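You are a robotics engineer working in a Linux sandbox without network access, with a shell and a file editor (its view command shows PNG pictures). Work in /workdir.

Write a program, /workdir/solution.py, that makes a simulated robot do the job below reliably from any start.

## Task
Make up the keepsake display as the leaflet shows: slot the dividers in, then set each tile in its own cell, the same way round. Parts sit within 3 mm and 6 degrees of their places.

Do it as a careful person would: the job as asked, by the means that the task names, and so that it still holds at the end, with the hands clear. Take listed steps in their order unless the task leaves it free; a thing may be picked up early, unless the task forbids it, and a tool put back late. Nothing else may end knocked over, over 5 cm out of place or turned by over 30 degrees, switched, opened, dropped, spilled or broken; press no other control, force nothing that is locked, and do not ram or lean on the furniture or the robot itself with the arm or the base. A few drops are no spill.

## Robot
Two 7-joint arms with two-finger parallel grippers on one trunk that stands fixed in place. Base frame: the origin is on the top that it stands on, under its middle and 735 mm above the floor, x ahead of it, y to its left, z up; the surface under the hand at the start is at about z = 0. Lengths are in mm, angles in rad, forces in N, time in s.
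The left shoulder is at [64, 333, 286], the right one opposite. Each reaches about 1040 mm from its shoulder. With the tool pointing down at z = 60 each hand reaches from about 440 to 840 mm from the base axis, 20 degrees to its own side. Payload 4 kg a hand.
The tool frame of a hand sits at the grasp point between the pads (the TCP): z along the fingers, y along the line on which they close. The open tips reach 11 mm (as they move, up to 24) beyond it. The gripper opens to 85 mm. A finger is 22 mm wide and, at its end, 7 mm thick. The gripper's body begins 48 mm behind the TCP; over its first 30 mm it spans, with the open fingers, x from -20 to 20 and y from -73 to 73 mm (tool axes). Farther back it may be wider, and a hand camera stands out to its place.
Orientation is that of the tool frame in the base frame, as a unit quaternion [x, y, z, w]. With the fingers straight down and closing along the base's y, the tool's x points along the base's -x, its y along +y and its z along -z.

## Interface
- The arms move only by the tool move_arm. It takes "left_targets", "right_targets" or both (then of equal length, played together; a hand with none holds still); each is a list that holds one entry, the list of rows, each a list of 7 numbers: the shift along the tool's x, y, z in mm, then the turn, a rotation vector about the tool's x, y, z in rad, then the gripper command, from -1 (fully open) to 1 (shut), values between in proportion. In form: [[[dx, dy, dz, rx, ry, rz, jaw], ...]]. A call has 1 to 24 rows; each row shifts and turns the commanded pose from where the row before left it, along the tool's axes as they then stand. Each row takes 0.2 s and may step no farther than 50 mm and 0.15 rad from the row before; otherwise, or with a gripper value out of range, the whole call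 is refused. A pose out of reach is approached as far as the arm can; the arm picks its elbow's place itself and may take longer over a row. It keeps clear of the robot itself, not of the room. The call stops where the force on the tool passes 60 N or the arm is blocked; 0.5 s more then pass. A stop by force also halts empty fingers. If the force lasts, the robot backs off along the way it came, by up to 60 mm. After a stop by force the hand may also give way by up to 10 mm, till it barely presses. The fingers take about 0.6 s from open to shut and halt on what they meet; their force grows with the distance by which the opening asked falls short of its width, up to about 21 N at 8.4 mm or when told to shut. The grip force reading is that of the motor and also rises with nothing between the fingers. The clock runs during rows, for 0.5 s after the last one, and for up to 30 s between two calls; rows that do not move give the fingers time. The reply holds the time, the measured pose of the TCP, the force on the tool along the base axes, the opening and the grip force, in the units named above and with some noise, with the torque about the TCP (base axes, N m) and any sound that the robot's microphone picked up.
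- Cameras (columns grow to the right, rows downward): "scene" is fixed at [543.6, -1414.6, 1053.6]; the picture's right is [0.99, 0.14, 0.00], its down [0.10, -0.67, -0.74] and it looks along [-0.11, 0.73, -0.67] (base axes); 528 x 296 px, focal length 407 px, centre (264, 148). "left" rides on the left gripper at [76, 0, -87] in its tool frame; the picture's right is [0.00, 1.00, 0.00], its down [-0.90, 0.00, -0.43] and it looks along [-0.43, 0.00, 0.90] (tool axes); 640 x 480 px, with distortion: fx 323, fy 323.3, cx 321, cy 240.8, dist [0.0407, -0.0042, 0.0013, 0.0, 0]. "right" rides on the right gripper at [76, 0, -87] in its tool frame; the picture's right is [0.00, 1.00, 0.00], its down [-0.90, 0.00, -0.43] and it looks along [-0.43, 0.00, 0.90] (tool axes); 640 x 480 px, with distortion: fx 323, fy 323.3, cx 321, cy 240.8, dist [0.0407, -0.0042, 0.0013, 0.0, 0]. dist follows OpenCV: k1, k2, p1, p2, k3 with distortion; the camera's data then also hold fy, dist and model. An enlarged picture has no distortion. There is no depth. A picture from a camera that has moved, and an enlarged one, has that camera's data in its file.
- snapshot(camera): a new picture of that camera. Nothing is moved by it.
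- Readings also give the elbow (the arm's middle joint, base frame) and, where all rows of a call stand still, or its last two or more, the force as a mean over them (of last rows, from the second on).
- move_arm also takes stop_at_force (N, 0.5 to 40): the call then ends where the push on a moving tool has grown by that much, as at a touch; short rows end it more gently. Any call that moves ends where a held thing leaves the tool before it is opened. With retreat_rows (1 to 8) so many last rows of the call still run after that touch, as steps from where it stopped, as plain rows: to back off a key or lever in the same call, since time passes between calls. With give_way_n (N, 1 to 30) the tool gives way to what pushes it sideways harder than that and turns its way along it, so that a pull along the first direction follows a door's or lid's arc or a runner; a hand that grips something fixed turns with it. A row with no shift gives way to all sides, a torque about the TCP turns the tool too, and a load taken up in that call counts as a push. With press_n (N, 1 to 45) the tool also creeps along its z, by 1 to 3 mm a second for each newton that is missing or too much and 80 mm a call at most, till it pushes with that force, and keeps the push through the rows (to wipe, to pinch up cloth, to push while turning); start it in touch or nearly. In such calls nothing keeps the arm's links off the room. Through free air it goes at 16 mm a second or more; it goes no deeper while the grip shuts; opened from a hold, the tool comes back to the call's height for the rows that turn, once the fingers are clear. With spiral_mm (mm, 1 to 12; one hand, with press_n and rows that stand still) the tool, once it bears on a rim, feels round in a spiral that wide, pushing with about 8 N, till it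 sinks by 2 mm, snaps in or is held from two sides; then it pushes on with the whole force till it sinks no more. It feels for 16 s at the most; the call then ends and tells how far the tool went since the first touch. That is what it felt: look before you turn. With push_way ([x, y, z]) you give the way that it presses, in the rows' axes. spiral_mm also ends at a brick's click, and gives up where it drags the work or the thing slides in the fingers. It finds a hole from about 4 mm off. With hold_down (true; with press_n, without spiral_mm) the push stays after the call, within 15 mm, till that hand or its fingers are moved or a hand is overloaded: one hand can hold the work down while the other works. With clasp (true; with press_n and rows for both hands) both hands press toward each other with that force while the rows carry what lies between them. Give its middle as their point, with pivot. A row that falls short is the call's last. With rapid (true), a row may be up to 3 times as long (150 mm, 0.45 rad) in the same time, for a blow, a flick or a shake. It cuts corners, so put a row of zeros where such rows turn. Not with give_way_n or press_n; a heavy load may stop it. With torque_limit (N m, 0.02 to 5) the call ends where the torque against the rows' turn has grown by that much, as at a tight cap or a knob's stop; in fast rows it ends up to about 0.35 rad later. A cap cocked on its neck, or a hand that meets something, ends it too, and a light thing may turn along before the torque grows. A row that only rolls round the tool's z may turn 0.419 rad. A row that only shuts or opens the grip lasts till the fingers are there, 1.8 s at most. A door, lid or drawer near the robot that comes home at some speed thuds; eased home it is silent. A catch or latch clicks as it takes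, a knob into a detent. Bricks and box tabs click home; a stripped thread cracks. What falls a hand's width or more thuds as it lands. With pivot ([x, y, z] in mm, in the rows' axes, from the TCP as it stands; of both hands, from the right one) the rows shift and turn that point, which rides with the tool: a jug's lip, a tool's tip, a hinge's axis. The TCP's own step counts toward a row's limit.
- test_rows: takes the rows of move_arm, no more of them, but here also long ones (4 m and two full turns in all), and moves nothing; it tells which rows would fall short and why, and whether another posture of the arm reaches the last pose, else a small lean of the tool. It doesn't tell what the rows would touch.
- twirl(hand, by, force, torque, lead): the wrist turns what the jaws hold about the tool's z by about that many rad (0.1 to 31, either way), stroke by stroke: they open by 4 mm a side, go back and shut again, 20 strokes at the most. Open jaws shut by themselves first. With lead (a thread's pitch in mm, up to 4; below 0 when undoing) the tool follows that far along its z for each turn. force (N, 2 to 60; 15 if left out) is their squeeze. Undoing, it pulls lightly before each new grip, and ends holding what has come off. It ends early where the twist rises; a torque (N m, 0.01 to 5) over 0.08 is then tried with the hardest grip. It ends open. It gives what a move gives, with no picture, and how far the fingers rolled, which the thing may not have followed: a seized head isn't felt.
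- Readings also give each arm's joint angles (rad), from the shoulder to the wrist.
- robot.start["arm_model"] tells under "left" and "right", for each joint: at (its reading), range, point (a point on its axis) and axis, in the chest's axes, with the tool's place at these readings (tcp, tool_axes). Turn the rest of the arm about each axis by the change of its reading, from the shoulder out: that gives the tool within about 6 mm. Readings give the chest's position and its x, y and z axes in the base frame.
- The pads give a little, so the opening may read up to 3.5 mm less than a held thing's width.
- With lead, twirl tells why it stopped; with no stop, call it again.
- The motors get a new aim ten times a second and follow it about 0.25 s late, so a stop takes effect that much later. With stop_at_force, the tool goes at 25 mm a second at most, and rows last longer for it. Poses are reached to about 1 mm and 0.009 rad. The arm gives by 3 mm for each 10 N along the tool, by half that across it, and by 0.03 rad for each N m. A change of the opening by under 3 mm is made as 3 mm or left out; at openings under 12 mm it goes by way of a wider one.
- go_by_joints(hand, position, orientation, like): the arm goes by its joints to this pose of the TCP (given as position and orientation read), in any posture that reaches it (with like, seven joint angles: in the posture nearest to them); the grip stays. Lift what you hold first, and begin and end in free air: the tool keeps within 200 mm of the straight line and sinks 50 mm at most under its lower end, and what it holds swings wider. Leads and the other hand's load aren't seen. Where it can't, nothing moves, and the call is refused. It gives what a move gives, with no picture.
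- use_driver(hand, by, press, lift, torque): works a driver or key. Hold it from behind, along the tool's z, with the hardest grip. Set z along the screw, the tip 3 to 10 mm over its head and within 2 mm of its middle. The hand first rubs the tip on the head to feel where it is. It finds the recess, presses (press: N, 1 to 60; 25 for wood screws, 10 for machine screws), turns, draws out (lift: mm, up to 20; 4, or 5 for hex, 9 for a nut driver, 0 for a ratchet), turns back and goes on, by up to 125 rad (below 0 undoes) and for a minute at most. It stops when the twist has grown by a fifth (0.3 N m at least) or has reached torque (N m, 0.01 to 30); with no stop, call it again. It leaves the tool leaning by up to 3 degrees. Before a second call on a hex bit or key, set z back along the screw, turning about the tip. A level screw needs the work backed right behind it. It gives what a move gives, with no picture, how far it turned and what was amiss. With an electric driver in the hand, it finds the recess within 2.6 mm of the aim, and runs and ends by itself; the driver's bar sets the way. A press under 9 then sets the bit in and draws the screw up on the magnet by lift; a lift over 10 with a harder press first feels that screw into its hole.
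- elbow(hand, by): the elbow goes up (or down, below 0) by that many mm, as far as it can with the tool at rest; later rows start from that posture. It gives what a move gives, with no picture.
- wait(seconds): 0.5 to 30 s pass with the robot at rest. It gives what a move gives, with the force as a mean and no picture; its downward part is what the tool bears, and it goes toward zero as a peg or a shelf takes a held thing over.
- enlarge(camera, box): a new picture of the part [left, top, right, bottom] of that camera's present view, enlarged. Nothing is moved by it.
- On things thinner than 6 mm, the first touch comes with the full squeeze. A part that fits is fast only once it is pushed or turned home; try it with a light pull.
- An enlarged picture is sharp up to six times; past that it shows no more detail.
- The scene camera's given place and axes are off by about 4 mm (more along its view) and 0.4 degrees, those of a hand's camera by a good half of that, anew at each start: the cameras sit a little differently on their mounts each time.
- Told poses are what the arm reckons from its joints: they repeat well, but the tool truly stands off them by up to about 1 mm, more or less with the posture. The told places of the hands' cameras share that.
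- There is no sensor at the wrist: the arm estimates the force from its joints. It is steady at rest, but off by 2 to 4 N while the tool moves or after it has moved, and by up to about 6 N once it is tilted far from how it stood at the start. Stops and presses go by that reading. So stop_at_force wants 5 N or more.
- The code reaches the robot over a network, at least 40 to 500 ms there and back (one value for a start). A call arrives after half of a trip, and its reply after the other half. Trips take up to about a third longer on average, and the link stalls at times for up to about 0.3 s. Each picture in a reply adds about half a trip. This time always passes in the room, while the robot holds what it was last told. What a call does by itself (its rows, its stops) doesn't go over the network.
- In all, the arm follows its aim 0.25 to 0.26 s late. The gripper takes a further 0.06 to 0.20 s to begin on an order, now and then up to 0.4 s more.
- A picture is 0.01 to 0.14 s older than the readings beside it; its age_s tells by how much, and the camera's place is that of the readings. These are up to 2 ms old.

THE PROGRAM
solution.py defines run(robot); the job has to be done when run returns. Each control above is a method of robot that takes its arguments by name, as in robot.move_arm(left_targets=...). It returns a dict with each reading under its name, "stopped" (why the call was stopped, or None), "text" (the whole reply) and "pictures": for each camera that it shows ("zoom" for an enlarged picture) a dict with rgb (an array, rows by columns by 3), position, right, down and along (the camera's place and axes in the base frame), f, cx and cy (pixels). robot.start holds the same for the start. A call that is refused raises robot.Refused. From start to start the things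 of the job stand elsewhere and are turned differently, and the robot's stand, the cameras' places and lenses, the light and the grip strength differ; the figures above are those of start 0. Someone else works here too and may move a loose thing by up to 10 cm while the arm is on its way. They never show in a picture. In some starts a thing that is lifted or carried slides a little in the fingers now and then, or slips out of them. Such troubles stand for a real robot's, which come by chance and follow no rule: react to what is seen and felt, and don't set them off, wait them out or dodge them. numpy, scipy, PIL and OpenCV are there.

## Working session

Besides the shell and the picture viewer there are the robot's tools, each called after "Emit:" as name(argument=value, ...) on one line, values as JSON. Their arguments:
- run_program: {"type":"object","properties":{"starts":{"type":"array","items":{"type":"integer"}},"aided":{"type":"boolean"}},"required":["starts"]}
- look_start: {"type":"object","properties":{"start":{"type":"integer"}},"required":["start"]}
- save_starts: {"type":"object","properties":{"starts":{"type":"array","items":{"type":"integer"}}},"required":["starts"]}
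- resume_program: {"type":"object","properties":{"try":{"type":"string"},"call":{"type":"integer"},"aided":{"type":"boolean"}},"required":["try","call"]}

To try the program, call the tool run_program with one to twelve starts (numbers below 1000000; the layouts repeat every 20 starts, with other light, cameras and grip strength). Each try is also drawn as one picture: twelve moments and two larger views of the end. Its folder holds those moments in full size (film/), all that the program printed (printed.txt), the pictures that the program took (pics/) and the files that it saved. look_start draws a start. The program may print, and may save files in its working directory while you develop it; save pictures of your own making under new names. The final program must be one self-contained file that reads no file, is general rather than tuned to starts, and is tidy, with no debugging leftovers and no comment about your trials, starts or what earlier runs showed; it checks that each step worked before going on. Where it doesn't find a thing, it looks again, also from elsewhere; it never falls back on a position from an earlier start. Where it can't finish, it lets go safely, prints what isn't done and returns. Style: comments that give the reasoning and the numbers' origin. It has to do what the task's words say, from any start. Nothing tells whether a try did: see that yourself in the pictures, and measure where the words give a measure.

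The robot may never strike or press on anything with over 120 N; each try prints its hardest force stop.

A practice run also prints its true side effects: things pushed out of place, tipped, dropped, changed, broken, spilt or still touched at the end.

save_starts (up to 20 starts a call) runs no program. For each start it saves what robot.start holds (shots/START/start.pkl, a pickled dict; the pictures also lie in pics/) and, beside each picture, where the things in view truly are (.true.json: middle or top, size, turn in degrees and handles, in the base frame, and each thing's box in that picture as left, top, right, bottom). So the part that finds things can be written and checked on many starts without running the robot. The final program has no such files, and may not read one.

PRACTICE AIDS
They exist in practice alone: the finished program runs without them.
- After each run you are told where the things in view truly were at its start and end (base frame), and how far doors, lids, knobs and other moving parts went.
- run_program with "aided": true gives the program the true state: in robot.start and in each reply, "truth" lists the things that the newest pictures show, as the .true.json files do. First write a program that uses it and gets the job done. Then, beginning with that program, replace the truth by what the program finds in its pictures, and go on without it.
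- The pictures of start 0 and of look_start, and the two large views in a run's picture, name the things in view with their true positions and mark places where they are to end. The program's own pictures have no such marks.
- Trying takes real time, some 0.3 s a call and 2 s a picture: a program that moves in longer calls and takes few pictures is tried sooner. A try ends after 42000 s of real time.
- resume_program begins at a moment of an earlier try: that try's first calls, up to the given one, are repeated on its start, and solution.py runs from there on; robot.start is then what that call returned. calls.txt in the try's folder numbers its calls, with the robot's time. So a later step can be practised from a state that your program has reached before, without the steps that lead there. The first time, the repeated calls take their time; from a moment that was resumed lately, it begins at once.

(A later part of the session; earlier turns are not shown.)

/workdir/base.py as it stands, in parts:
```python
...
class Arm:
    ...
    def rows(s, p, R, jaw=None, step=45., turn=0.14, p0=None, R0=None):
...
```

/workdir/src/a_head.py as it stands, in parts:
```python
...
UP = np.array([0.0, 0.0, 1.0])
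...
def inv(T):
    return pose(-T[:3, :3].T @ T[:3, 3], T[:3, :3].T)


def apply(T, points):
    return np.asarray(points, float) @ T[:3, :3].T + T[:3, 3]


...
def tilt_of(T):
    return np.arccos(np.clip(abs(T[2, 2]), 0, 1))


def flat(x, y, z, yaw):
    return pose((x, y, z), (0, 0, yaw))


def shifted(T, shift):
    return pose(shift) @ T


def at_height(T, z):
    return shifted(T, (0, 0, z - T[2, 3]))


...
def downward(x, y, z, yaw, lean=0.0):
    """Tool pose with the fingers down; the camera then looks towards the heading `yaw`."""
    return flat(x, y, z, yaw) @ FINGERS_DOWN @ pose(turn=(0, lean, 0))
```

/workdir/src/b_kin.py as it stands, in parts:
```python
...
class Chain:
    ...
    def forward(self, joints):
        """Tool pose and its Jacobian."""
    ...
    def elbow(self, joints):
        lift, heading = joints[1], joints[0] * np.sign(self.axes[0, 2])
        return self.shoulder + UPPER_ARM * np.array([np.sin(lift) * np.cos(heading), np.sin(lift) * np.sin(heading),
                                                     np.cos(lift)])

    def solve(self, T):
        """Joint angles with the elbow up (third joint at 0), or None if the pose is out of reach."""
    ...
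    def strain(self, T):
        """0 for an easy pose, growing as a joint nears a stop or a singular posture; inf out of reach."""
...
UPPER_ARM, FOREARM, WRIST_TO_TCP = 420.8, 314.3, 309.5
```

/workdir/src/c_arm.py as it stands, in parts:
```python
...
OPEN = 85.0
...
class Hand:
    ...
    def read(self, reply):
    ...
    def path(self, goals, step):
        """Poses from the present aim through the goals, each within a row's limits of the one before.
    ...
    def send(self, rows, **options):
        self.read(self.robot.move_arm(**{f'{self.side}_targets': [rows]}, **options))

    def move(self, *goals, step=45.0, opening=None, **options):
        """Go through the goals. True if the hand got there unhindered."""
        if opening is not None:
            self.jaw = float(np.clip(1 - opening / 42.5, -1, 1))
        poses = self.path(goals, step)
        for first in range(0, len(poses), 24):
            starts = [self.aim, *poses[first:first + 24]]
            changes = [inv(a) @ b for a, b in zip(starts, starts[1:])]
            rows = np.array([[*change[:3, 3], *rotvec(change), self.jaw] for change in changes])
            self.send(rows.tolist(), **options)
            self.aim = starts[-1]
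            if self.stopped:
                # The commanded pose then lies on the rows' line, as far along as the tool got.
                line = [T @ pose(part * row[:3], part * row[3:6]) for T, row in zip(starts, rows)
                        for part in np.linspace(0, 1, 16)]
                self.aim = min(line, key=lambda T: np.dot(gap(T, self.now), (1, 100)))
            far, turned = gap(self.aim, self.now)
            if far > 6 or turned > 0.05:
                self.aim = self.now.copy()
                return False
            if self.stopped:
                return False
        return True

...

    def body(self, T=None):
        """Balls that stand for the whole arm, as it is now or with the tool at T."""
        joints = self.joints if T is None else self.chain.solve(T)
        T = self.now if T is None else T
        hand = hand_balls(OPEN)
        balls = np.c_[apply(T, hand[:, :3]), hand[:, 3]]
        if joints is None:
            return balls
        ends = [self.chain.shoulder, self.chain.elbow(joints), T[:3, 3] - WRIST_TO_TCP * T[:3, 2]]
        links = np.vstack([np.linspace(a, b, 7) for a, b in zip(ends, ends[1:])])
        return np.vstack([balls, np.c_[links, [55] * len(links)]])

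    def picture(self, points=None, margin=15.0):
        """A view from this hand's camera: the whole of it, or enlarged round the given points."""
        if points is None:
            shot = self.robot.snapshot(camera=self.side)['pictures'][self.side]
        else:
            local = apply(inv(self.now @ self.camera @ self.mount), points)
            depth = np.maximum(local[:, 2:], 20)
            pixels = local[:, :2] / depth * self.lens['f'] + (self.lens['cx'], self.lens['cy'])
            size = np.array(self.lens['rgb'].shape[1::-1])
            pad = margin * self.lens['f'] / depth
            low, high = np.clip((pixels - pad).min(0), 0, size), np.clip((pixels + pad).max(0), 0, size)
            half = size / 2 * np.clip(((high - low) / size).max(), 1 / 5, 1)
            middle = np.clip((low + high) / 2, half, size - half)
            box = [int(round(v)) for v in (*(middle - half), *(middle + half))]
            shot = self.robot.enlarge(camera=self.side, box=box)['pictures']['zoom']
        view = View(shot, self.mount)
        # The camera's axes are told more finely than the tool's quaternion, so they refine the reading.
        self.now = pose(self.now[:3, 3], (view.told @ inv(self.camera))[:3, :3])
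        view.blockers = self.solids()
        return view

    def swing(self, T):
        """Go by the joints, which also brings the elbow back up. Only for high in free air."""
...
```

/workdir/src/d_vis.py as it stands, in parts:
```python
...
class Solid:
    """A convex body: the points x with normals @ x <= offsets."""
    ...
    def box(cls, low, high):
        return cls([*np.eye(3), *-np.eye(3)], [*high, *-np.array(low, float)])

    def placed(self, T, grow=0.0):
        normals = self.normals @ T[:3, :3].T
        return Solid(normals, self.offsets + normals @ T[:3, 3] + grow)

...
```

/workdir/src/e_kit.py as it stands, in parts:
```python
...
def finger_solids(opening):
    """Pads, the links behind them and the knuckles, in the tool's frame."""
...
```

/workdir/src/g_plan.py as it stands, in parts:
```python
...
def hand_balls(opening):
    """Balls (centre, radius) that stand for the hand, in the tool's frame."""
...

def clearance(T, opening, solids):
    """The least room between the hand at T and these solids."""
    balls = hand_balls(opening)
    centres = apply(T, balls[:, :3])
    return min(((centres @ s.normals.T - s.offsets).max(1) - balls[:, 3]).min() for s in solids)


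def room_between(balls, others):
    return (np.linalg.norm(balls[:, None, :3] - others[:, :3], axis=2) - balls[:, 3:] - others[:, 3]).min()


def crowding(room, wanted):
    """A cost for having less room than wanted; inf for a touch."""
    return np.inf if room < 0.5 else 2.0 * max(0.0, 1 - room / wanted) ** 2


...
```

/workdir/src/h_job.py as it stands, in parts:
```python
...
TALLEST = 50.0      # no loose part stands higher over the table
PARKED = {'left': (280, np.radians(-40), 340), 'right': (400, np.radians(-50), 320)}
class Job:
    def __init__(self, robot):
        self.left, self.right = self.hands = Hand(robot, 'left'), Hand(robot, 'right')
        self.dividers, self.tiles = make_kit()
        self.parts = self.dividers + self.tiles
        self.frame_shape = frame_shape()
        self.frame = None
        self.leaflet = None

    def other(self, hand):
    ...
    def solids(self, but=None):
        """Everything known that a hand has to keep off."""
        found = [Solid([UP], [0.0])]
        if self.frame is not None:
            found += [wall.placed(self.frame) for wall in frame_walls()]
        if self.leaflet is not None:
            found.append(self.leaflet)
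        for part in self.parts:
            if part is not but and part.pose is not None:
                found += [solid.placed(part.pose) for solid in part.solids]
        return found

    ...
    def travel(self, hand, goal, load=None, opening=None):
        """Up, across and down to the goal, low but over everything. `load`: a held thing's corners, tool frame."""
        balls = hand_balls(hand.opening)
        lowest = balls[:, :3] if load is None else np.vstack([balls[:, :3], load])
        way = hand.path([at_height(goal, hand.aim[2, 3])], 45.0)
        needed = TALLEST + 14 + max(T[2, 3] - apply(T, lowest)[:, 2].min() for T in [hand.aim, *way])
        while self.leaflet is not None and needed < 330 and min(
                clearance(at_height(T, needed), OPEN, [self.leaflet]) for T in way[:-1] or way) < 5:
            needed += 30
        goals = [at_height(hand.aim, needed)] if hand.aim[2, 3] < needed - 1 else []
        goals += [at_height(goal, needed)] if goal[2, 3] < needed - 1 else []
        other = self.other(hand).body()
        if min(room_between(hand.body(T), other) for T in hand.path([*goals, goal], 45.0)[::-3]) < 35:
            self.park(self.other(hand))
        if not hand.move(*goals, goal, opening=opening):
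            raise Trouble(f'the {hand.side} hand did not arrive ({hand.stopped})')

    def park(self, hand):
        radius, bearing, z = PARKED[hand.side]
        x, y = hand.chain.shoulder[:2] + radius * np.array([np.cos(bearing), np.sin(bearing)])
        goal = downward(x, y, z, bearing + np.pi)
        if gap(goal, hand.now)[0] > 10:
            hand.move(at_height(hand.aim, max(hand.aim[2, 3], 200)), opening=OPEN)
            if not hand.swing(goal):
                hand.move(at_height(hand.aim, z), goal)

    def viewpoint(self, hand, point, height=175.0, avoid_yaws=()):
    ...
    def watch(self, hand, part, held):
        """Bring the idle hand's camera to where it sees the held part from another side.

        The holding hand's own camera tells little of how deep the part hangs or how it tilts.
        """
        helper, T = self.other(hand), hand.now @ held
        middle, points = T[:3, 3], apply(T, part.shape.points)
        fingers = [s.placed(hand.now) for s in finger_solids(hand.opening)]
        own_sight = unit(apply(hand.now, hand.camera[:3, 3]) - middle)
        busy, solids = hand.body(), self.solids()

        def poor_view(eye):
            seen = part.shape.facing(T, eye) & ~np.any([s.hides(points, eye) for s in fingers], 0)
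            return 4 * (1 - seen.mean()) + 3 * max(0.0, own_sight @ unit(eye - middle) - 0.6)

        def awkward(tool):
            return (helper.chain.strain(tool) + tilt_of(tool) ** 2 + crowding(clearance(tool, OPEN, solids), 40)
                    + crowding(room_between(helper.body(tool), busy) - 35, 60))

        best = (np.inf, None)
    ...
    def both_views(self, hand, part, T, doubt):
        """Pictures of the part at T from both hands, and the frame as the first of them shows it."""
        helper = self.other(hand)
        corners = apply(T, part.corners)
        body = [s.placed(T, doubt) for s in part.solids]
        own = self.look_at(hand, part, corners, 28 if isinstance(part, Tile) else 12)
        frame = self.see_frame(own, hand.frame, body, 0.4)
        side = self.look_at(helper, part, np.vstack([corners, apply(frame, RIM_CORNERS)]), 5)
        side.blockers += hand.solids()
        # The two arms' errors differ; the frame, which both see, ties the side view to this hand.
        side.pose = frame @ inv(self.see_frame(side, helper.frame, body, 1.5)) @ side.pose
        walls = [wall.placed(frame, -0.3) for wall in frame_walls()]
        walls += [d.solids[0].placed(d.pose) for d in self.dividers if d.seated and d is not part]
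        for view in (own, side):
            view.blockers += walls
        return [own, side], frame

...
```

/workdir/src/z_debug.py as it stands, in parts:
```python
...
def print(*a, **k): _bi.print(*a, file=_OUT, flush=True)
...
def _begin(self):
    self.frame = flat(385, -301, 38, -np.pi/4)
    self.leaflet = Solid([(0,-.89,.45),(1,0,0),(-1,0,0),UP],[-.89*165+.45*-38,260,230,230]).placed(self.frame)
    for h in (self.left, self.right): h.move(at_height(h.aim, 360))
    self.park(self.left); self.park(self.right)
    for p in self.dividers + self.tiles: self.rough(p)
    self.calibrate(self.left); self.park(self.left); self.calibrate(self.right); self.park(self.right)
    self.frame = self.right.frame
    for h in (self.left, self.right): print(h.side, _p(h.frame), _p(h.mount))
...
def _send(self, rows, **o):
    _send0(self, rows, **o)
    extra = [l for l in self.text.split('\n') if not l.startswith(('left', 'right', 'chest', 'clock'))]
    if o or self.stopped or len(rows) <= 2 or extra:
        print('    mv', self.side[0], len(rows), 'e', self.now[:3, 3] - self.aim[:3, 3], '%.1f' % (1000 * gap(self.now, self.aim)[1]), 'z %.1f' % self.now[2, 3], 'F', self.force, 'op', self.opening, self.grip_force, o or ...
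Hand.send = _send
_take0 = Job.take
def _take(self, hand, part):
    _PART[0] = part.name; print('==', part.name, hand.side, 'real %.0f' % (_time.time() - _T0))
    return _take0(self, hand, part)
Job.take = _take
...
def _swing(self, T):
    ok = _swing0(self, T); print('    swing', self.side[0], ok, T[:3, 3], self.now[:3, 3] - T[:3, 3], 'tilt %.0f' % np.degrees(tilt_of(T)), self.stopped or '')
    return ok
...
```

```bash
cd /workdir; ls runs/009_start10; cut -c1-210 runs/009_start10/log.txt | tail -120
```

```text
calls.txt
film
film.png
log.pkl
log.txt
pics
printed.txt
solution.py
left [ 384.09 -300.83   38.5 ] [ -0.11   0.17 -45.06] [ 0.84 -0.45  0.65] [-0.23  0.16  0.14]
right [ 384.85 -300.47   38.09] [  0.01   0.1  -44.84] [-0.22 -1.14  1.51] [-0.08 -0.02 -0.01]
== long divider left real 32
   fit #7 [-0.82 -0.75  0.87] [0.04 0.11 0.  ] 0.82
    mv l 2 e [ 13.13  -5.87 -31.45] 276.1 z 88.6 F [-0.2  1.1 -0.4] op 85.3 0.0   
   fit #8 [-0.24  0.07 -0.07] [0.   0.02 0.03] 0.82
    mv l 2 e [0.48 0.22 0.53] 5.2 z 88.6 F [-0.1  1.2 -0.5] op 19.4 0.1   
    mv l 1 e [  1.68  -1.48 -22.77] 5.2 z 65.3 F [-0.5  0.2  0.4] op 19.4 0.0   
    mv l 8 e [  2.07  -1.93 -21.83] 5.3 z 43.3 F [-0.9  0.5 -0.3] op 19.4 0.1 {'stop_at_force': 8}  
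    mv l 2 e [ 0.53 -0.71  1.09] 11.2 z 44.3 F [-1.2  0.9  1.8] op 4.0 24.7   
    swing r True [ 236.38 -418.08  301.8 ] [ 1.22  0.08 -0.1 ] tilt 36 
   fit #10 [-0.91 -0.72  2.59] [ 0.53 -2.4  -0.11] 0.87
    mv l 3 e [  2.65  -0.98 -14.37] 44.0 z 74.5 F [ 0.8 -0.1 -0.6] op 4.0 24.6 {'stop_at_force': 8}  
   fit #12 [ 0.05  0.07 -0.73] [-0.12 -0.01  0.02] 0.87
    mv l 1 e [ 0.85 -0.78 -0.96] 6.0 z 73.6 F [ 1.3  0.1 -0.1] op 4.0 24.6   
    mv l 2 e [-0.18 -0.05 -0.45] 7.5 z 72.9 F [1.  0.2 0.1] op 4.0 24.4   
    mv l 6 e [ 0.08 -0.28 -8.25] 7.5 z 65.1 F [0.2 0.  0.9] op 4.0 24.1 {'stop_at_force': 6}  
   fit #14 [0.57 0.43 0.28] [-0.32 -0.13  0.06] 0.87
    mv l 10 e [  0.28  -0.68 -18.15] 7.5 z 47.2 F [-0.1 -0.5  3.9] op 4.0 24.3 {'stop_at_force': 20}  
    mv l 2 e [ 0.18 -0.48  0.08] 4.8 z 46.4 F [-1.2 -0.7 -0.7] op 10.8 0.2   
    mv l 1 e [-0.25 -0.34 35.6 ] 4.2 z 101.9 F [ 0.2 -0.3 -0.5] op 85.0 0.0   
   fit #16 [-0.23  0.02  0.01] [-0.27 -0.01 -0.1 ] 0.79
  SEATED long divider [-0.23  0.02  0.01] [-0.27 -0.01 -0.1 ] 0.79
== long divider left real 68
    mv r 1 e [-0.08 -0.42 -0.1 ] 4.0 z 301.7 F [-0.4 -0.6  2.5] op 85.3 0.1   
    swing r True [ 317.02 -636.62  320.  ] [0.88 0.22 0.6 ] tilt 0 
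   fit #17 [-0.89 -1.72  0.99] [-0.02  0.11 -0.02] 0.84
    mv l 2 e [ 10.93  -7.07 -31.95] 275.9 z 88.1 F [ 0.5  0.7 -0.4] op 85.0 0.0   
   fit #18 [-0.14  0.54 -0.24] [-0.    0.02  0.01] 0.84
    mv l 2 e [-0.73  0.03  0.4 ] 2.9 z 88.6 F [ 1.   0.5 -1.1] op 20.5 0.0   
    mv l 1 e [  1.57  -2.27 -21.9 ] 3.2 z 66.3 F [ 1.6  0.6 -1.2] op 20.5 0.0   
    mv l 8 e [  0.68  -1.4  -22.09] 2.3 z 44.2 F [ 0.1  0.4 -1. ] op 20.5 0.1 {'stop_at_force': 8}  
    mv l 2 e [-0.28  0.18 -0.08] 2.3 z 44.3 F [ 1.2  0.8 -0.8] op 4.0 24.3   
    swing r True [ 192.59 -459.88  302.87] [ 0.31 -0.12  0.03] tilt 36 
   fit #20 [-0.29 -0.54 -1.85] [ 0.02 -0.02 -0.03] 0.88
    mv l 2 e [  0.39  -0.37 -10.07] 2.4 z 77.8 F [ 0.3  0.7 -0.7] op 4.0 24.3 {'stop_at_force': 8}  
   fit #22 [-0.33  0.32  0.36] [-0.11  0.02  0.01] 0.88
    mv l 1 e [-0.57 -1.18 -2.62] 3.2 z 75.2 F [ 0.2  0.6 -0.8] op 4.0 24.5   
    mv l 2 e [-0.54 -0.16  0.06] 2.9 z 75.6 F [-0.1  0.8 -0.2] op 4.0 24.0   
    mv l 6 e [-0.16 -0.59 -7.84] 2.9 z 67.7 F [0.  1.  0.3] op 4.0 24.0 {'stop_at_force': 6}  
   fit #24 [ 0.48 -0.21  0.49] [ 0.08 -0.03  0.02] 0.87
    mv l 10 e [ -0.46  -0.29 -18.44] 4.6 z 49.1 F [-0.6  2.   4.5] op 4.0 24.7 {'stop_at_force': 20}  
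    mv l 2 e [-0.96 -0.19 -0.2 ] 2.4 z 47.7 F [ 0.   1.1 -0.9] op 10.8 0.0   
    mv l 1 e [-1.48  0.09 35.27] 3.2 z 103.1 F [ 1.4  0.5 -0.9] op 85.0 0.1   
   fit #26 [-0.   -0.04 -0.02] [ 0.2  -0.02 -0.1 ] 0.80
  SEATED long divider [-0.   -0.04 -0.02] [ 0.2  -0.02 -0.1 ] 0.80
== short divider right real 105
    swing l True [274.39 149.82 340.  ] [-0.29  0.38  0.6 ] tilt 0 
   fit #27 [ 0.01 -0.14 -0.05] [-0.05  0.09  0.15] 0.84
   fit #28 [-0.08 -0.08  0.03] [0.01 0.02 0.02] 0.87
    mv r 2 e [-0.18 -0.18  0.05] 3.1 z 87.2 F [-1.9  1.2 -0.1] op 20.2 0.1   
    mv r 1 e [  1.12  -2.08 -22.85] 1.0 z 64.3 F [-1.6  0.7  3.4] op 20.2 0.0   
    mv r 8 e [  0.87  -1.81 -22.2 ] 2.6 z 42.2 F [-2.1  0.7 -0.1] op 20.2 0.0 {'stop_at_force': 8}  
    mv r 2 e [-0.44 -0.2  -0.37] 2.3 z 42.1 F [-1.1  0.7  0.5] op 4.0 24.3   
    swing l True [ 245.56 -183.7   286.25] [-0.06  0.1   0.45] tilt 28 
   fit #30 [ 0.53  0.07 -0.25] [ 0.27 -0.39  0.21] 0.81
    mv r 2 e [  0.04   0.12 -12.04] 10.8 z 75.1 F [-0.5  0.1  1.5] op 4.0 24.6 {'stop_at_force': 8}  
   fit #32 [-0.52 -0.12  0.39] [0.07 0.01 0.01] 0.82
    mv r 1 e [-0.85  0.05 -2.61] 4.4 z 72.7 F [-0.1  0.3  1.5] op 4.0 24.4   
    mv r 6 e [-0.16  0.09 -7.81] 8.8 z 65.0 F [ 1.3 -0.1  2.5] op 4.0 24.8 {'stop_at_force': 6}  
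   fit #34 [ 0.3   0.09 -0.07] [0.05 0.16 0.06] 0.79
    mv r 10 e [  0.74  -0.11 -18.01] 6.3 z 46.8 F [ 0.8 -0.7  3.2] op 4.0 24.2 {'stop_at_force': 20}  
    mv r 2 e [ 0.64 -0.01  0.11] 6.3 z 45.8 F [ 0.7 -0.9  1.7] op 10.8 0.1   
    mv r 1 e [ 0.18  0.65 35.77] 4.1 z 101.4 F [-0.6  0.3  0. ] op 85.0 0.0   
   fit #36 [-0.06  0.34  0.  ] [ 0.06  0.05 -0.  ] 0.73
  SEATED short divider [-0.06  0.34  0.  ] [ 0.06  0.05 -0.  ] 0.73
    mv r 2 e [-0.02  0.65 59.77] 2.1 z 160.4 F [-0.6 -0.8  1.2] op 85.0 0.1   
    swing r True [ 359.62 -271.15  160.  ] [-0.22 -0.05 -0.3 ] tilt 5 
== short divider right real 151
    mv l 1 e [0.04 0.3  0.55] 3.7 z 286.8 F [ 1.   0.2 -2.3] op 85.0 0.0   
    swing l True [274.39 149.82 340.  ] [-0.09  0.28  0.3 ] tilt 0 
   fit #37 [-0.19 -1.08 -0.09] [-0.04  0.07  0.22] 0.86
   fit #38 [ 0.21  0.3  -0.02] [-0.    0.03 -0.07] 0.87
    mv r 2 e [-0.43 -0.06  0.39] 3.3 z 87.5 F [0.9 1.5 0.6] op 20.5 0.0   
    mv r 1 e [  1.67  -1.76 -21.91] 4.4 z 65.2 F [-0.2  1.1  0.8] op 20.5 0.0   
    mv r 8 e [  0.84  -1.74 -21.25] 2.6 z 43.5 F [0.3 2.5 1. ] op 20.5 0.0 {'stop_at_force': 8}  
    mv r 2 e [-0.01  0.1   1.77] 9.4 z 44.6 F [0.9 0.9 4.8] op 4.0 24.4   
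    swing l True [ 258.65 -165.27  294.52] [-0.45 -0.13 -0.12] tilt 40 
   fit #40 [-0.96 -0.53  1.34] [ 0.51 -2.87  0.23] 0.80
    mv r 3 e [ -0.6   -1.9  -13.34] 55.5 z 75.8 F [-0.6 -0.1 -0.1] op 4.0 24.7 {'stop_at_force': 8}  
   fit #42 [0.4  0.56 0.2 ] [0.09 0.06 0.07] 0.73
    mv r 1 e [ 0.25  1.   -1.69] 4.1 z 74.3 F [-0.4  1.2  0.7] op 4.0 24.4   
    mv r 6 e [ 0.67  0.4  -7.27] 3.1 z 66.4 F [0.  0.9 1.2] op 4.0 24.4 {'stop_at_force': 6}  
   fit #44 [ 0.09 -0.13 -0.4 ] [-0.16 -0.11 -0.15] 0.76
    mv r 10 e [  1.17   0.7  -17.57] 2.8 z 48.1 F [-0.1  0.2  1.2] op 4.0 24.7 {'stop_at_force': 20}  
    mv r 2 e [1.07 0.6  0.77] 2.8 z 47.1 F [0.6 0.5 0.6] op 10.8 0.1   
    mv r 1 e [ 0.44  0.83 36.08] 6.2 z 102.4 F [-0.7 -1.  -0.1] op 85.0 0.0   
   fit #46 [-0.41 -0.18 -0.01] [ 0.83  0.12 -0.  ] 0.72
  SEATED short divider [-0.41 -0.18 -0.01] [ 0.83  0.12 -0.  ] 0.72
== cotton reel right real 195
   fit #47 [-0.75 -0.14  0.19] [ 0.13  0.08 -0.02] 0.87
   fit #48 [0.09 0.16 0.39] [-0.05 -0.02  0.07] 0.86
    mv r 2 e [1.42 0.82 0.77] 2.0 z 100.3 F [-0.5 -0.1 -0.7] op 40.0 0.2   
    mv r 1 e [  0.72   1.22 -21.53] 2.2 z 78.0 F [-0.1  0.4  1. ] op 40.0 0.1   
    mv r 8 e [  0.85   0.67 -20.58] 1.7 z 56.3 F [0.7 0.8 2.1] op 40.0 0.0 {'stop_at_force': 8}  
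    swing l False [475.71 -19.12 287.64] [-43.31 -20.28 -26.14] tilt 36 stopped (left hand): the arm was blocked (forearm on something outside); the commanded pose is now the measured one
TROUBLE there is no place to watch the cotton reel from
   truth cotton reel tile [376.0, -213.0, 74.0] 135.0 1
   truth cotton reel tile [376.0, -213.0, 74.0] 135.0 1
Traceback (most recent call last):
  File "solution.py", line 1223, in run
    try: _run0(robot)
         ~~~~~^^^^^^^
  File "solution.py", line 1144, in run
    Job(robot).run()
    ~~~~~~~~~~~~~~^^
  File "solution.py", line 1124, in run
    self.place(part)
    ~~~~~~~~~~^^^^^^
  File "solution.py", line 1113, in place
    self.insert(hand, part, self.take(hand, part))
    ~~~~~~~~~~~^^^^^^^^^^^^^^^^^^^^^^^^^^^^^^^^^^^
  File "solution.py", line 1061, in insert
    self.watch(hand, part, held)
    ~~~~~~~~~~^^^^^^^^^^^^^^^^^^
  File "solution.py", line 1020, in watch
    raise Trouble(f'there is no place to watch the {part.name} from')
<run_path>.Trouble: there is no place to watch the cotton reel from

real 216
```

```bash
cd /workdir
python3 - <<'E'
s=open('/workdir/src/c_arm.py').read()
s=s.replace("""            self.send(rows.tolist(), **options)
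            self.aim = starts[-1]
""","""            self.aim = starts[-1]
            self.send(rows.tolist(), **options)
""")
old=s[s.index("    def body(self, T=None):"):s.index("    def picture(")]
new='''    def body(self, joints=None):
        """Balls that stand for the whole arm, as it is now or with these joint angles."""
        joints = self.joints if joints is None else joints
        T, hand = self.chain.forward(joints)[0], hand_balls(OPEN)
        ends = [self.chain.shoulder, self.chain.elbow(joints), T[:3, 3] - WRIST_TO_TCP * T[:3, 2]]
        links = np.vstack([np.linspace(a, b, 7) for a, b in zip(ends, ends[1:])])
        return np.vstack([np.c_[apply(T, hand[:, :3]), hand[:, 3]], np.c_[links, [60] * len(links)]])

'''
s=s.replace(old,new)
open('/workdir/src/c_arm.py','w').write(s)

s=open('/workdir/src/e_kit.py').read()
s=s.rstrip('\n')+"\n\n\nCAMERA_BODY = Solid.box((20, -45, -200), (115, 45, -72))\n"
open('/workdir/src/e_kit.py','w').write(s)

s=open('/workdir/src/g_plan.py').read()
old=s[s.index("def clearance("):s.index("def room_between(")]
new='''def room_to(balls, solids):
    return min(((balls[:, :3] @ s.normals.T - s.offsets).max(1) - balls[:, 3]).min() for s in solids)


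def clearance(T, opening, solids):
    """The least room between the hand at T and these solids."""
    balls = hand_balls(opening)
    return room_to(np.c_[apply(T, balls[:, :3]), balls[:, 3]], solids)


'''
s=s.replace(old,new)
open('/workdir/src/g_plan.py','w').write(s)

s=open('/workdir/src/h_job.py').read()
s=s.replace("        self.leaflet = None\n","        self.scenery = []\n")
s=s.replace("""        if self.leaflet is not None:
            found.append(self.leaflet)
""","").replace("found = [Solid([UP], [0.0])]","found = [Solid([UP], [0.0]), *self.scenery]")
s=s.replace("""        while self.leaflet is not None and needed < 330 and min(
                clearance(at_height(T, needed), OPEN, [self.leaflet]) for T in way[:-1] or way) < 5:""","""        while self.scenery and needed < 330 and min(
                clearance(at_height(T, needed), OPEN, self.scenery[:1]) for T in way[:-1] or way) < 5:""")
s=s.replace("""        if min(room_between(hand.body(T), other) for T in hand.path([*goals, goal], 45.0)[::-3]) < 35:
            self.park(self.other(hand))
""","""        postures = [hand.chain.solve(T) for T in hand.path([*goals, goal], 45.0)[::-3]]
        if any(joints is not None and room_between(hand.body(joints), other) < 30 for joints in postures):
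            self.park(self.other(hand))
""")
s=s.replace("""            if not hand.swing(goal):
                hand.move(at_height(hand.aim, z), goal)
""","""            if self.room_to_swing(hand, goal) < 10 or not hand.swing(goal):
                hand.move(at_height(hand.aim, z), goal)

    def room_to_swing(self, hand, goal):
        \"\"\"The least room that the arm has while its joints turn evenly to the goal.\"\"\"
        joints = hand.chain.solve(goal)
        if joints is None:
            return -np.inf
        solids, other = [Solid([UP], [TALLEST]), *self.scenery], self.other(hand).body()
        bodies = [hand.body(between) for between in np.linspace(hand.joints, joints, 7)[1:]]
        return min(min(room_to(balls, solids), room_between(balls, other)) for balls in bodies)
""")
s=s.replace("""        fingers = [s.placed(hand.now) for s in finger_solids(hand.opening)]
""","""        fingers = [*hand.solids(), CAMERA_BODY.placed(hand.now)]
""")
s=s.replace("        busy, solids = hand.body(), self.solids()\n","")
s=s.replace("""            return (helper.chain.strain(tool) + tilt_of(tool) ** 2 + crowding(clearance(tool, OPEN, solids), 40)
                    + crowding(room_between(helper.body(tool), busy) - 35, 60))
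""","""            return helper.chain.strain(tool) + tilt_of(tool) ** 2 + crowding(self.room_to_swing(helper, tool) - 20, 40)
""")
s=s.replace("        side.blockers += hand.solids()\n","        side.blockers += [*hand.solids(), CAMERA_BODY.placed(hand.now)]\n")
open('/workdir/src/h_job.py','w').write(s)

s=open('/workdir/src/z_debug.py').read()
s=s.replace("    self.leaflet = Solid([(0,-.89,.45),(1,0,0),(-1,0,0),UP],[-.89*165+.45*-38,260,230,230]).placed(self.frame)\n",
"    self.scenery = [Solid([(0,-.89,.45),(1,0,0),(-1,0,0),UP],[-.89*165+.45*-38,260,230,230]).placed(self.frame), Solid([(0,-1,0)],[-360]).placed(self.frame)]\n")
s=s.replace("Hand.send = _send","""Hand.send = _send
_watch0 = Job.watch
def _watch(self, *a):
    t = _time.process_time(); _watch0(self, *a); print('    watch cpu %.1f' % (_time.process_time() - t))
Job.watch = _watch""")
s=s.replace("if o or self.stopped or len(rows) <= 2 or extra:","if o or self.stopped or len(rows) <= 4 or extra:")
open('/workdir/src/z_debug.py','w').write(s)
E
./build.sh dev
cat > m9.py <<'E'
exec(open('dev.py').read())
F=flat(385,-301,38,-np.pi/4)
class R:
    start=pickle.load(open('shots/10/start.pkl','rb'))
R.start.setdefault('stopped',None); R.start.setdefault('text','')
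j=Job(R); j.frame=F
j.scenery=[Solid([(0,-.89,.45),(1,0,0),(-1,0,0),UP],[-.89*165+.45*-38,260,230,230]).placed(F), Solid([(0,-1,0)],[-360]).placed(F)]
def put(h,T): h.aim=h.now=T; h.joints=h.chain.solve(T); return True
def parked(h):
    r,b,z=PARKED[h.side]; x,y=h.chain.shoulder[:2]+r*np.array([np.cos(b),np.sin(b)]); put(h,downward(x,y,z,b+np.pi))
parked(j.left); print('left parked room', [room_to(j.left.body(),[s]) for s in j.scenery])
j.left.swing=lambda T: put(j.left,T)
for t in j.tiles[::2]:
  for yaw in np.arange(4)*np.pi/2:
    parked(j.left)
    T=shifted(F@t.seat,(0,0,40)); tool=T@downward(0,0,32,yaw)
    if j.right.chain.strain(tool)>3: continue
    put(j.right,tool); j.right.opening=24
    t0=time.time()
    try: j.watch(j.right,t,inv(tool)@T); print(t.name,round(np.degrees(yaw)),apply(inv(F),(j.left.now@j.left.camera)[:3,3]).round(),'tilt %.0f'%np.degrees(tilt_of(j.left.now)),'room %.0f'%room_between(j.left.body(),j.right.body()),'%.1fs'%(time.time()-t0))
    except Trouble as e: print(t.name,yaw,e)
E
python3 m9.py
```

```text
1237 solution.py
left parked room [np.float64(121.99214302901521), np.float64(47.61685658283852)]
cotton reel 0 [-272.  198.  276.] tilt 28 room 58 0.2s
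cotton reel 90 [-272.  198.  276.] tilt 28 room 82 0.2s
cotton reel 180 [-272.  198.  276.] tilt 28 room 82 0.1s
cotton reel 270 [-366.  -84.  276.] tilt 37 room 88 0.1s
thimble 0 [-138.  198.  276.] tilt 28 room 58 0.2s
thimble 90 [-138.  198.  276.] tilt 36 room 70 0.1s
thimble 180 [-138.  198.  276.] tilt 36 room 70 0.2s
thimble 270 [-232.  -84.  276.] tilt 37 room 52 0.1s
photo 0 [-270.  189.  276.] tilt 36 room 127 0.1s
photo 90 [-143.  205.  276.] tilt 31 room 71 0.1s
photo 180 [-205.  143.  276.] tilt 28 room 82 0.1s
photo 270 [-270.  189.  276.] tilt 36 room 132 0.1s
rose 0 [-256.  215.  276.] tilt 39 room 134 0.1s
rose 90 [-210.  150.  276.] tilt 28 room 82 0.1s
rose 180 [-337.  134.  276.] tilt 36 room 157 0.1s
rose 270 [-386.   30.  276.] tilt 37 room 154 0.1s
cork 0 [-122.  215.  276.] tilt 39 room 134 0.1s
cork 90 [-76. 150. 276.] tilt 28 room 82 0.1s
cork 180 [-138.   88.  276.] tilt 28 room 82 0.1s
cork 270 [-203.  134.  276.] tilt 36 room 132 0.1s
```

Emit:
run_program(starts=[10,1,2,3,5,6], aided=true)

```text
start 10: the program ran to its end; ended at 572 s after 435 calls; force stops 0; side effects: none; picture: runs/010_start10/film.png
truly, at the start (base frame, mm): long divider middle [110.0, -187.0, 21.0], turned -45.0 degrees; long divider middle [159.0, -138.0, 21.0], turned -45.0 degrees; short divider middle [209.0, -88.0, 21.0], turned -45.0 degrees; short divider middle [258.0, -39.0, 21.0], turned -45.0 degrees; cotton reel tile middle [409.0, -495.0, 28.0], turned -25.0 degrees; wooden house tile middle [789.0, -454.0, 23.0], turned -17.0 degrees; thimble tile middle [648.0, -564.0, 27.0], turned -45.0 degrees; wooden star tile middle [555.0, -353.0, 26.0], turned 128.0 degrees; holiday photo tile middle [574.0, -580.0, 26.0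], turned -43.0 degrees; wooden heart tile middle [535.0, -707.0, 22.0], turned -31.0 degrees; paper rose tile middle [723.0, -537.0, 26.0], turned -38.0 degrees; toy block tile middle [580.0, -495.0, 26.0], turned -45.0 degrees; party cork tile middle [509.0, -424.0, 29.0], turned -45.0 degrees; keepsake display leaflet middle [591.0, -118.0, 133.0], turned -44.0 degrees; keepsake frame middle [385.0, -301.0, 24.0], turned -45.0 degrees; project board middle [385.0, -301.0, 10.0], turned -45.0 degrees
truly, at the end (base frame, mm): long divider middle [364.0, -322.0, 26.0], turned -45.0 degrees; long divider middle [406.0, -279.0, 26.0], turned -45.0 degrees; short divider middle [412.0, -328.0, 26.0], turned -135.0 degrees; short divider middle [357.0, -273.0, 26.0], turned -135.0 degrees; cotton reel tile middle [377.0, -214.0, 33.0], turned -45.0 degrees; wooden house tile middle [423.0, -261.0, 31.0], turned -45.0 degrees; thimble tile middle [472.0, -309.0, 32.0], turned -45.0 degrees; wooden star tile middle [337.0, -253.0, 31.0], turned -45.0 degrees; holiday photo tile middle [385.0, -301.0, 31.0], turned -45.0 degrees; wooden heart tile middle [432.0, -348.0, 31.0], turned -45.0 degrees; paper rose tile middle [298.0, -292.0, 31.0], turned 135.0 degrees; toy block tile middle [346.0, -340.0, 31.0], turned -45.0 degrees; party cork tile middle [393.0, -386.0, 34.0], turned -44.0 degrees
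T: the photo has moved

start 1: the program ran to its end; ended at 610 s after 440 calls; force stops 0; side effects: none; picture: runs/010_start1/film.png
truly, at the start (base frame, mm): long divider middle [110.0, -187.0, 21.0], turned -45.0 degrees; long divider middle [159.0, -138.0, 21.0], turned -45.0 degrees; short divider middle [209.0, -88.0, 21.0], turned -45.0 degrees; short divider middle [258.0, -39.0, 21.0], turned -45.0 degrees; cotton reel tile middle [373.0, -482.0, 28.0], turned 11.0 degrees; wooden house tile middle [727.0, -400.0, 24.0], turned 66.0 degrees; thimble tile middle [658.0, -593.0, 27.0], turned 64.0 degrees; wooden star tile middle [470.0, -474.0, 26.0], turned -46.0 degrees; holiday photo tile middle [539.0, -691.0, 25.0], turned 150.0 degrees; wooden heart tile middle [442.0, -605.0, 23.0], turned -148.0 degrees; paper rose tile middle [771.0, -516.0, 25.0], turned -9.0 degrees; toy block tile middle [580.0, -495.0, 26.0], turned -45.0 degrees; party cork tile middle [527.0, -420.0, 29.0], turned -25.0 degrees; keepsake display leaflet middle [575.0, -111.0, 133.0], turned -45.0 degrees; keepsake frame middle [385.0, -301.0, 24.0], turned -45.0 degrees; project board middle [385.0, -301.0, 10.0], turned -45.0 degrees
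truly, at the end (base frame, mm): long divider middle [364.0, -322.0, 26.0], turned -45.0 degrees; long divider middle [406.0, -279.0, 26.0], turned -45.0 degrees; short divider middle [413.0, -328.0, 26.0], turned -135.0 degrees; short divider middle [357.0, -273.0, 26.0], turned -135.0 degrees; cotton reel tile middle [377.0, -214.0, 33.0], turned 134.0 degrees; wooden house tile middle [424.0, -261.0, 31.0], turned -45.0 degrees; thimble tile middle [472.0, -309.0, 32.0], turned 135.0 degrees; wooden star tile middle [338.0, -253.0, 31.0], turned -45.0 degrees; holiday photo tile middle [386.0, -301.0, 31.0], turned -45.0 degrees; wooden heart tile middle [432.0, -348.0, 31.0], turned -45.0 degrees; paper rose tile middle [299.0, -293.0, 31.0], turned -45.0 degrees; toy block tile middle [347.0, -339.0, 31.0], turned -45.0 degrees; party cork tile middle [394.0, -386.0, 34.0], turned -45.0 degrees
T: the right hand did not arrive (stopped in row 11 (right hand): the held thing left the tool; the commanded pos

start 2: the program ran to its end; ended at 453 s after 341 calls; force stops 0; side effects: pt rose is still touched; picture: runs/010_start2/film.png
truly, at the start (base frame, mm): long divider middle [110.0, -187.0, 21.0], turned -45.0 degrees; long divider middle [159.0, -138.0, 21.0], turned -45.0 degrees; short divider middle [209.0, -88.0, 21.0], turned -45.0 degrees; short divider middle [258.0, -39.0, 21.0], turned -45.0 degrees; cotton reel tile middle [291.0, -528.0, 19.0], turned 169.0 degrees; wooden house tile middle [643.0, -431.0, 26.0], turned -45.0 degrees; thimble tile middle [728.0, -520.0, 27.0], turned -143.0 degrees; wooden star tile middle [573.0, -361.0, 26.0], turned -45.0 degrees; holiday photo tile middle [529.0, -668.0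, 26.0], turned 16.0 degrees; wooden heart tile middle [611.0, -627.0, 26.0], turned -50.0 degrees; paper rose tile middle [742.0, -417.0, 24.0], turned 83.0 degrees; toy block tile middle [549.0, -477.0, 26.0], turned 164.0 degrees; party cork tile middle [497.0, -398.0, 29.0], turned -39.0 degrees; keepsake display leaflet middle [597.0, -119.0, 133.0], turned -45.0 degrees; keepsake frame middle [385.0, -301.0, 24.0], turned -45.0 degrees; project board middle [385.0, -301.0, 10.0], turned -45.0 degrees
truly, at the end (base frame, mm): long divider middle [365.0, -322.0, 26.0], turned -45.0 degrees; long divider middle [407.0, -279.0, 26.0], turned -45.0 degrees; short divider middle [414.0, -328.0, 26.0], turned -135.0 degrees; short divider middle [359.0, -273.0, 26.0], turned -135.0 degrees; cotton reel tile middle [378.0, -214.0, 33.0], turned 135.0 degrees; wooden house tile middle [426.0, -261.0, 31.0], turned -45.0 degrees; thimble tile middle [472.0, -308.0, 32.0], turned -45.0 degrees; wooden star tile middle [339.0, -252.0, 31.0], turned -45.0 degrees; holiday photo tile middle [386.0, -300.0, 31.0], turned -45.0 degrees; wooden heart tile middle [434.0, -347.0, 31.0], turned -45.0 degrees; paper rose tile middle [299.0, -292.0, 58.0], turned -45.0 degrees; toy block tile middle [550.0, -477.0, 26.0], turned 164.0 degrees; party cork tile middle [497.0, -398.0, 29.0], turned -39.0 degrees; keepsake frame middle [386.0, -301.0, 24.0], turned -45.0 degrees; project board middle [386.0, -300.0, 10.0], turned -45.0 degrees; keepsake display leaflet middle [597.0, -119.0, 133.0], turned -45.0 degrees
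T: the rose cannot be seen in the fingers
EXC Trouble('the rose cannot be seen in the fingers')

start 3: the program ran to its end; ended at 662 s after 432 calls; force stops 0; side effects: none; picture: runs/010_start3/film.png
truly, at the start (base frame, mm): long divider middle [110.0, -187.0, 21.0], turned -45.0 degrees; long divider middle [159.0, -138.0, 21.0], turned -45.0 degrees; short divider middle [209.0, -88.0, 21.0], turned -45.0 degrees; short divider middle [258.0, -39.0, 21.0], turned -45.0 degrees; cotton reel tile middle [254.0, -490.0, 19.0], turned 131.0 degrees; wooden house tile middle [643.0, -431.0, 26.0], turned -45.0 degrees; thimble tile middle [677.0, -525.0, 27.0], turned -88.0 degrees; wooden star tile middle [604.0, -356.0, 26.0], turned -140.0 degrees; holiday photo tile middle [478.0, -566.0, 26.0], turned -64.0 degrees; wooden heart tile middle [619.0, -659.0, 26.0], turned 149.0 degrees; paper rose tile middle [763.0, -459.0, 26.0], turned -110.0 degrees; toy block tile middle [556.0, -459.0, 26.0], turned 117.0 degrees; party cork tile middle [487.0, -216.0, 29.0], turned 144.0 degrees; keepsake frame middle [385.0, -301.0, 24.0], turned -45.0 degrees; keepsake display leaflet middle [575.0, -111.0, 133.0], turned -45.0 degrees; project board middle [385.0, -301.0, 10.0], turned -45.0 degrees
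truly, at the end (base frame, mm): long divider middle [364.0, -321.0, 26.0], turned -45.0 degrees; long divider middle [406.0, -279.0, 26.0], turned -45.0 degrees; short divider middle [413.0, -328.0, 26.0], turned -135.0 degrees; short divider middle [357.0, -273.0, 26.0], turned -135.0 degrees; cotton reel tile middle [377.0, -214.0, 33.0], turned 135.0 degrees; wooden house tile middle [424.0, -261.0, 31.0], turned -45.0 degrees; thimble tile middle [471.0, -308.0, 32.0], turned -45.0 degrees; wooden star tile middle [337.0, -254.0, 31.0], turned -45.0 degrees; holiday photo tile middle [386.0, -300.0, 31.0], turned -45.0 degrees; wooden heart tile middle [433.0, -347.0, 31.0], turned -45.0 degrees; paper rose tile middle [299.0, -293.0, 31.0], turned -44.0 degrees; toy block tile middle [346.0, -339.0, 31.0], turned -45.0 degrees; party cork tile middle [393.0, -387.0, 34.0], turned 135.0 degrees
T: the right hand did not arrive (stopped in row 6 (right hand): the held thing left the tool; the commanded pose

start 5: the program ran to its end; ended at 562 s after 392 calls; force stops 0; side effects: none; picture: runs/010_start5/film.png
truly, at the start (base frame, mm): long divider middle [110.0, -187.0, 21.0], turned -45.0 degrees; long divider middle [159.0, -138.0, 21.0], turned -45.0 degrees; short divider middle [209.0, -88.0, 21.0], turned -45.0 degrees; short divider middle [258.0, -39.0, 21.0], turned -45.0 degrees; cotton reel tile middle [459.0, -599.0, 28.0], turned -135.0 degrees; wooden house tile middle [634.0, -607.0, 26.0], turned 54.0 degrees; thimble tile middle [691.0, -364.0, 24.0], turned 151.0 degrees; wooden star tile middle [573.0, -361.0, 26.0], turned -45.0 degrees; holiday photo tile middle [213.0, -465.0, 17.0], turned -122.0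 degrees; wooden heart tile middle [439.0, -707.0, 17.0], turned -8.0 degrees; paper rose tile middle [801.0, -500.0, 22.0], turned 122.0 degrees; toy block tile middle [622.0, -496.0, 26.0], turned -126.0 degrees; party cork tile middle [509.0, -424.0, 29.0], turned -45.0 degrees; keepsake display leaflet middle [575.0, -111.0, 133.0], turned -45.0 degrees; keepsake frame middle [385.0, -301.0, 24.0], turned -45.0 degrees; project board middle [385.0, -301.0, 10.0], turned -45.0 degrees
truly, at the end (base frame, mm): long divider middle [365.0, -322.0, 26.0], turned -45.0 degrees; long divider middle [407.0, -279.0, 26.0], turned -45.0 degrees; short divider middle [414.0, -328.0, 26.0], turned -135.0 degrees; short divider middle [358.0, -273.0, 26.0], turned -135.0 degrees; cotton reel tile middle [377.0, -214.0, 33.0], turned -45.0 degrees; wooden house tile middle [425.0, -261.0, 31.0], turned -45.0 degrees; thimble tile middle [472.0, -309.0, 32.0], turned -45.0 degrees; wooden star tile middle [338.0, -254.0, 31.0], turned -45.0 degrees; holiday photo tile middle [385.0, -300.0, 31.0], turned -45.0 degrees; wooden heart tile middle [433.0, -347.0, 31.0], turned -45.0 degrees; paper rose tile middle [300.0, -292.0, 31.0], turned -46.0 degrees; toy block tile middle [346.0, -339.0, 31.0], turned -45.0 degrees; party cork tile middle [393.0, -387.0, 34.0], turned -45.0 degrees

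start 6: the program ran to its end; ended at 629 s after 412 calls; force stops 0; side effects: none; picture: runs/010_start6/film.png
truly, at the start (base frame, mm): long divider middle [110.0, -187.0, 21.0], turned -45.0 degrees; long divider middle [159.0, -138.0, 21.0], turned -45.0 degrees; short divider middle [209.0, -88.0, 21.0], turned -45.0 degrees; short divider middle [258.0, -39.0, 21.0], turned -45.0 degrees; cotton reel tile middle [309.0, -466.0, 26.0], turned 162.0 degrees; wooden house tile middle [719.0, -395.0, 24.0], turned -180.0 degrees; thimble tile middle [680.0, -578.0, 27.0], turned 5.0 degrees; wooden star tile middle [580.0, -344.0, 26.0], turned -13.0 degrees; holiday photo tile middle [426.0, -612.0, 22.0], turned -5.0 degrees; wooden heart tile middle [603.0, -693.0, 24.0], turned -139.0 degrees; paper rose tile middle [787.0, -452.0, 22.0], turned 117.0 degrees; toy block tile middle [605.0, -464.0, 26.0], turned -68.0 degrees; party cork tile middle [494.0, -424.0, 29.0], turned -79.0 degrees; keepsake display leaflet middle [575.0, -111.0, 133.0], turned -45.0 degrees; keepsake frame middle [385.0, -301.0, 24.0], turned -45.0 degrees; project board middle [385.0, -301.0, 10.0], turned -45.0 degrees
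truly, at the end (base frame, mm): long divider middle [364.0, -321.0, 26.0], turned -45.0 degrees; long divider middle [407.0, -279.0, 26.0], turned -45.0 degrees; short divider middle [413.0, -328.0, 26.0], turned -135.0 degrees; short divider middle [358.0, -272.0, 26.0], turned -135.0 degrees; cotton reel tile middle [377.0, -214.0, 33.0], turned 135.0 degrees; wooden house tile middle [424.0, -260.0, 31.0], turned -45.0 degrees; thimble tile middle [472.0, -308.0, 32.0], turned -45.0 degrees; wooden star tile middle [338.0, -252.0, 31.0], turned -46.0 degrees; holiday photo tile middle [386.0, -300.0, 31.0], turned -45.0 degrees; wooden heart tile middle [433.0, -347.0, 31.0], turned -46.0 degrees; paper rose tile middle [299.0, -290.0, 31.0], turned -45.0 degrees; toy block tile middle [347.0, -339.0, 31.0], turned -45.0 degrees; party cork tile middle [394.0, -386.0, 34.0], turned 135.0 degrees
T: the photo is not where it was seen
```

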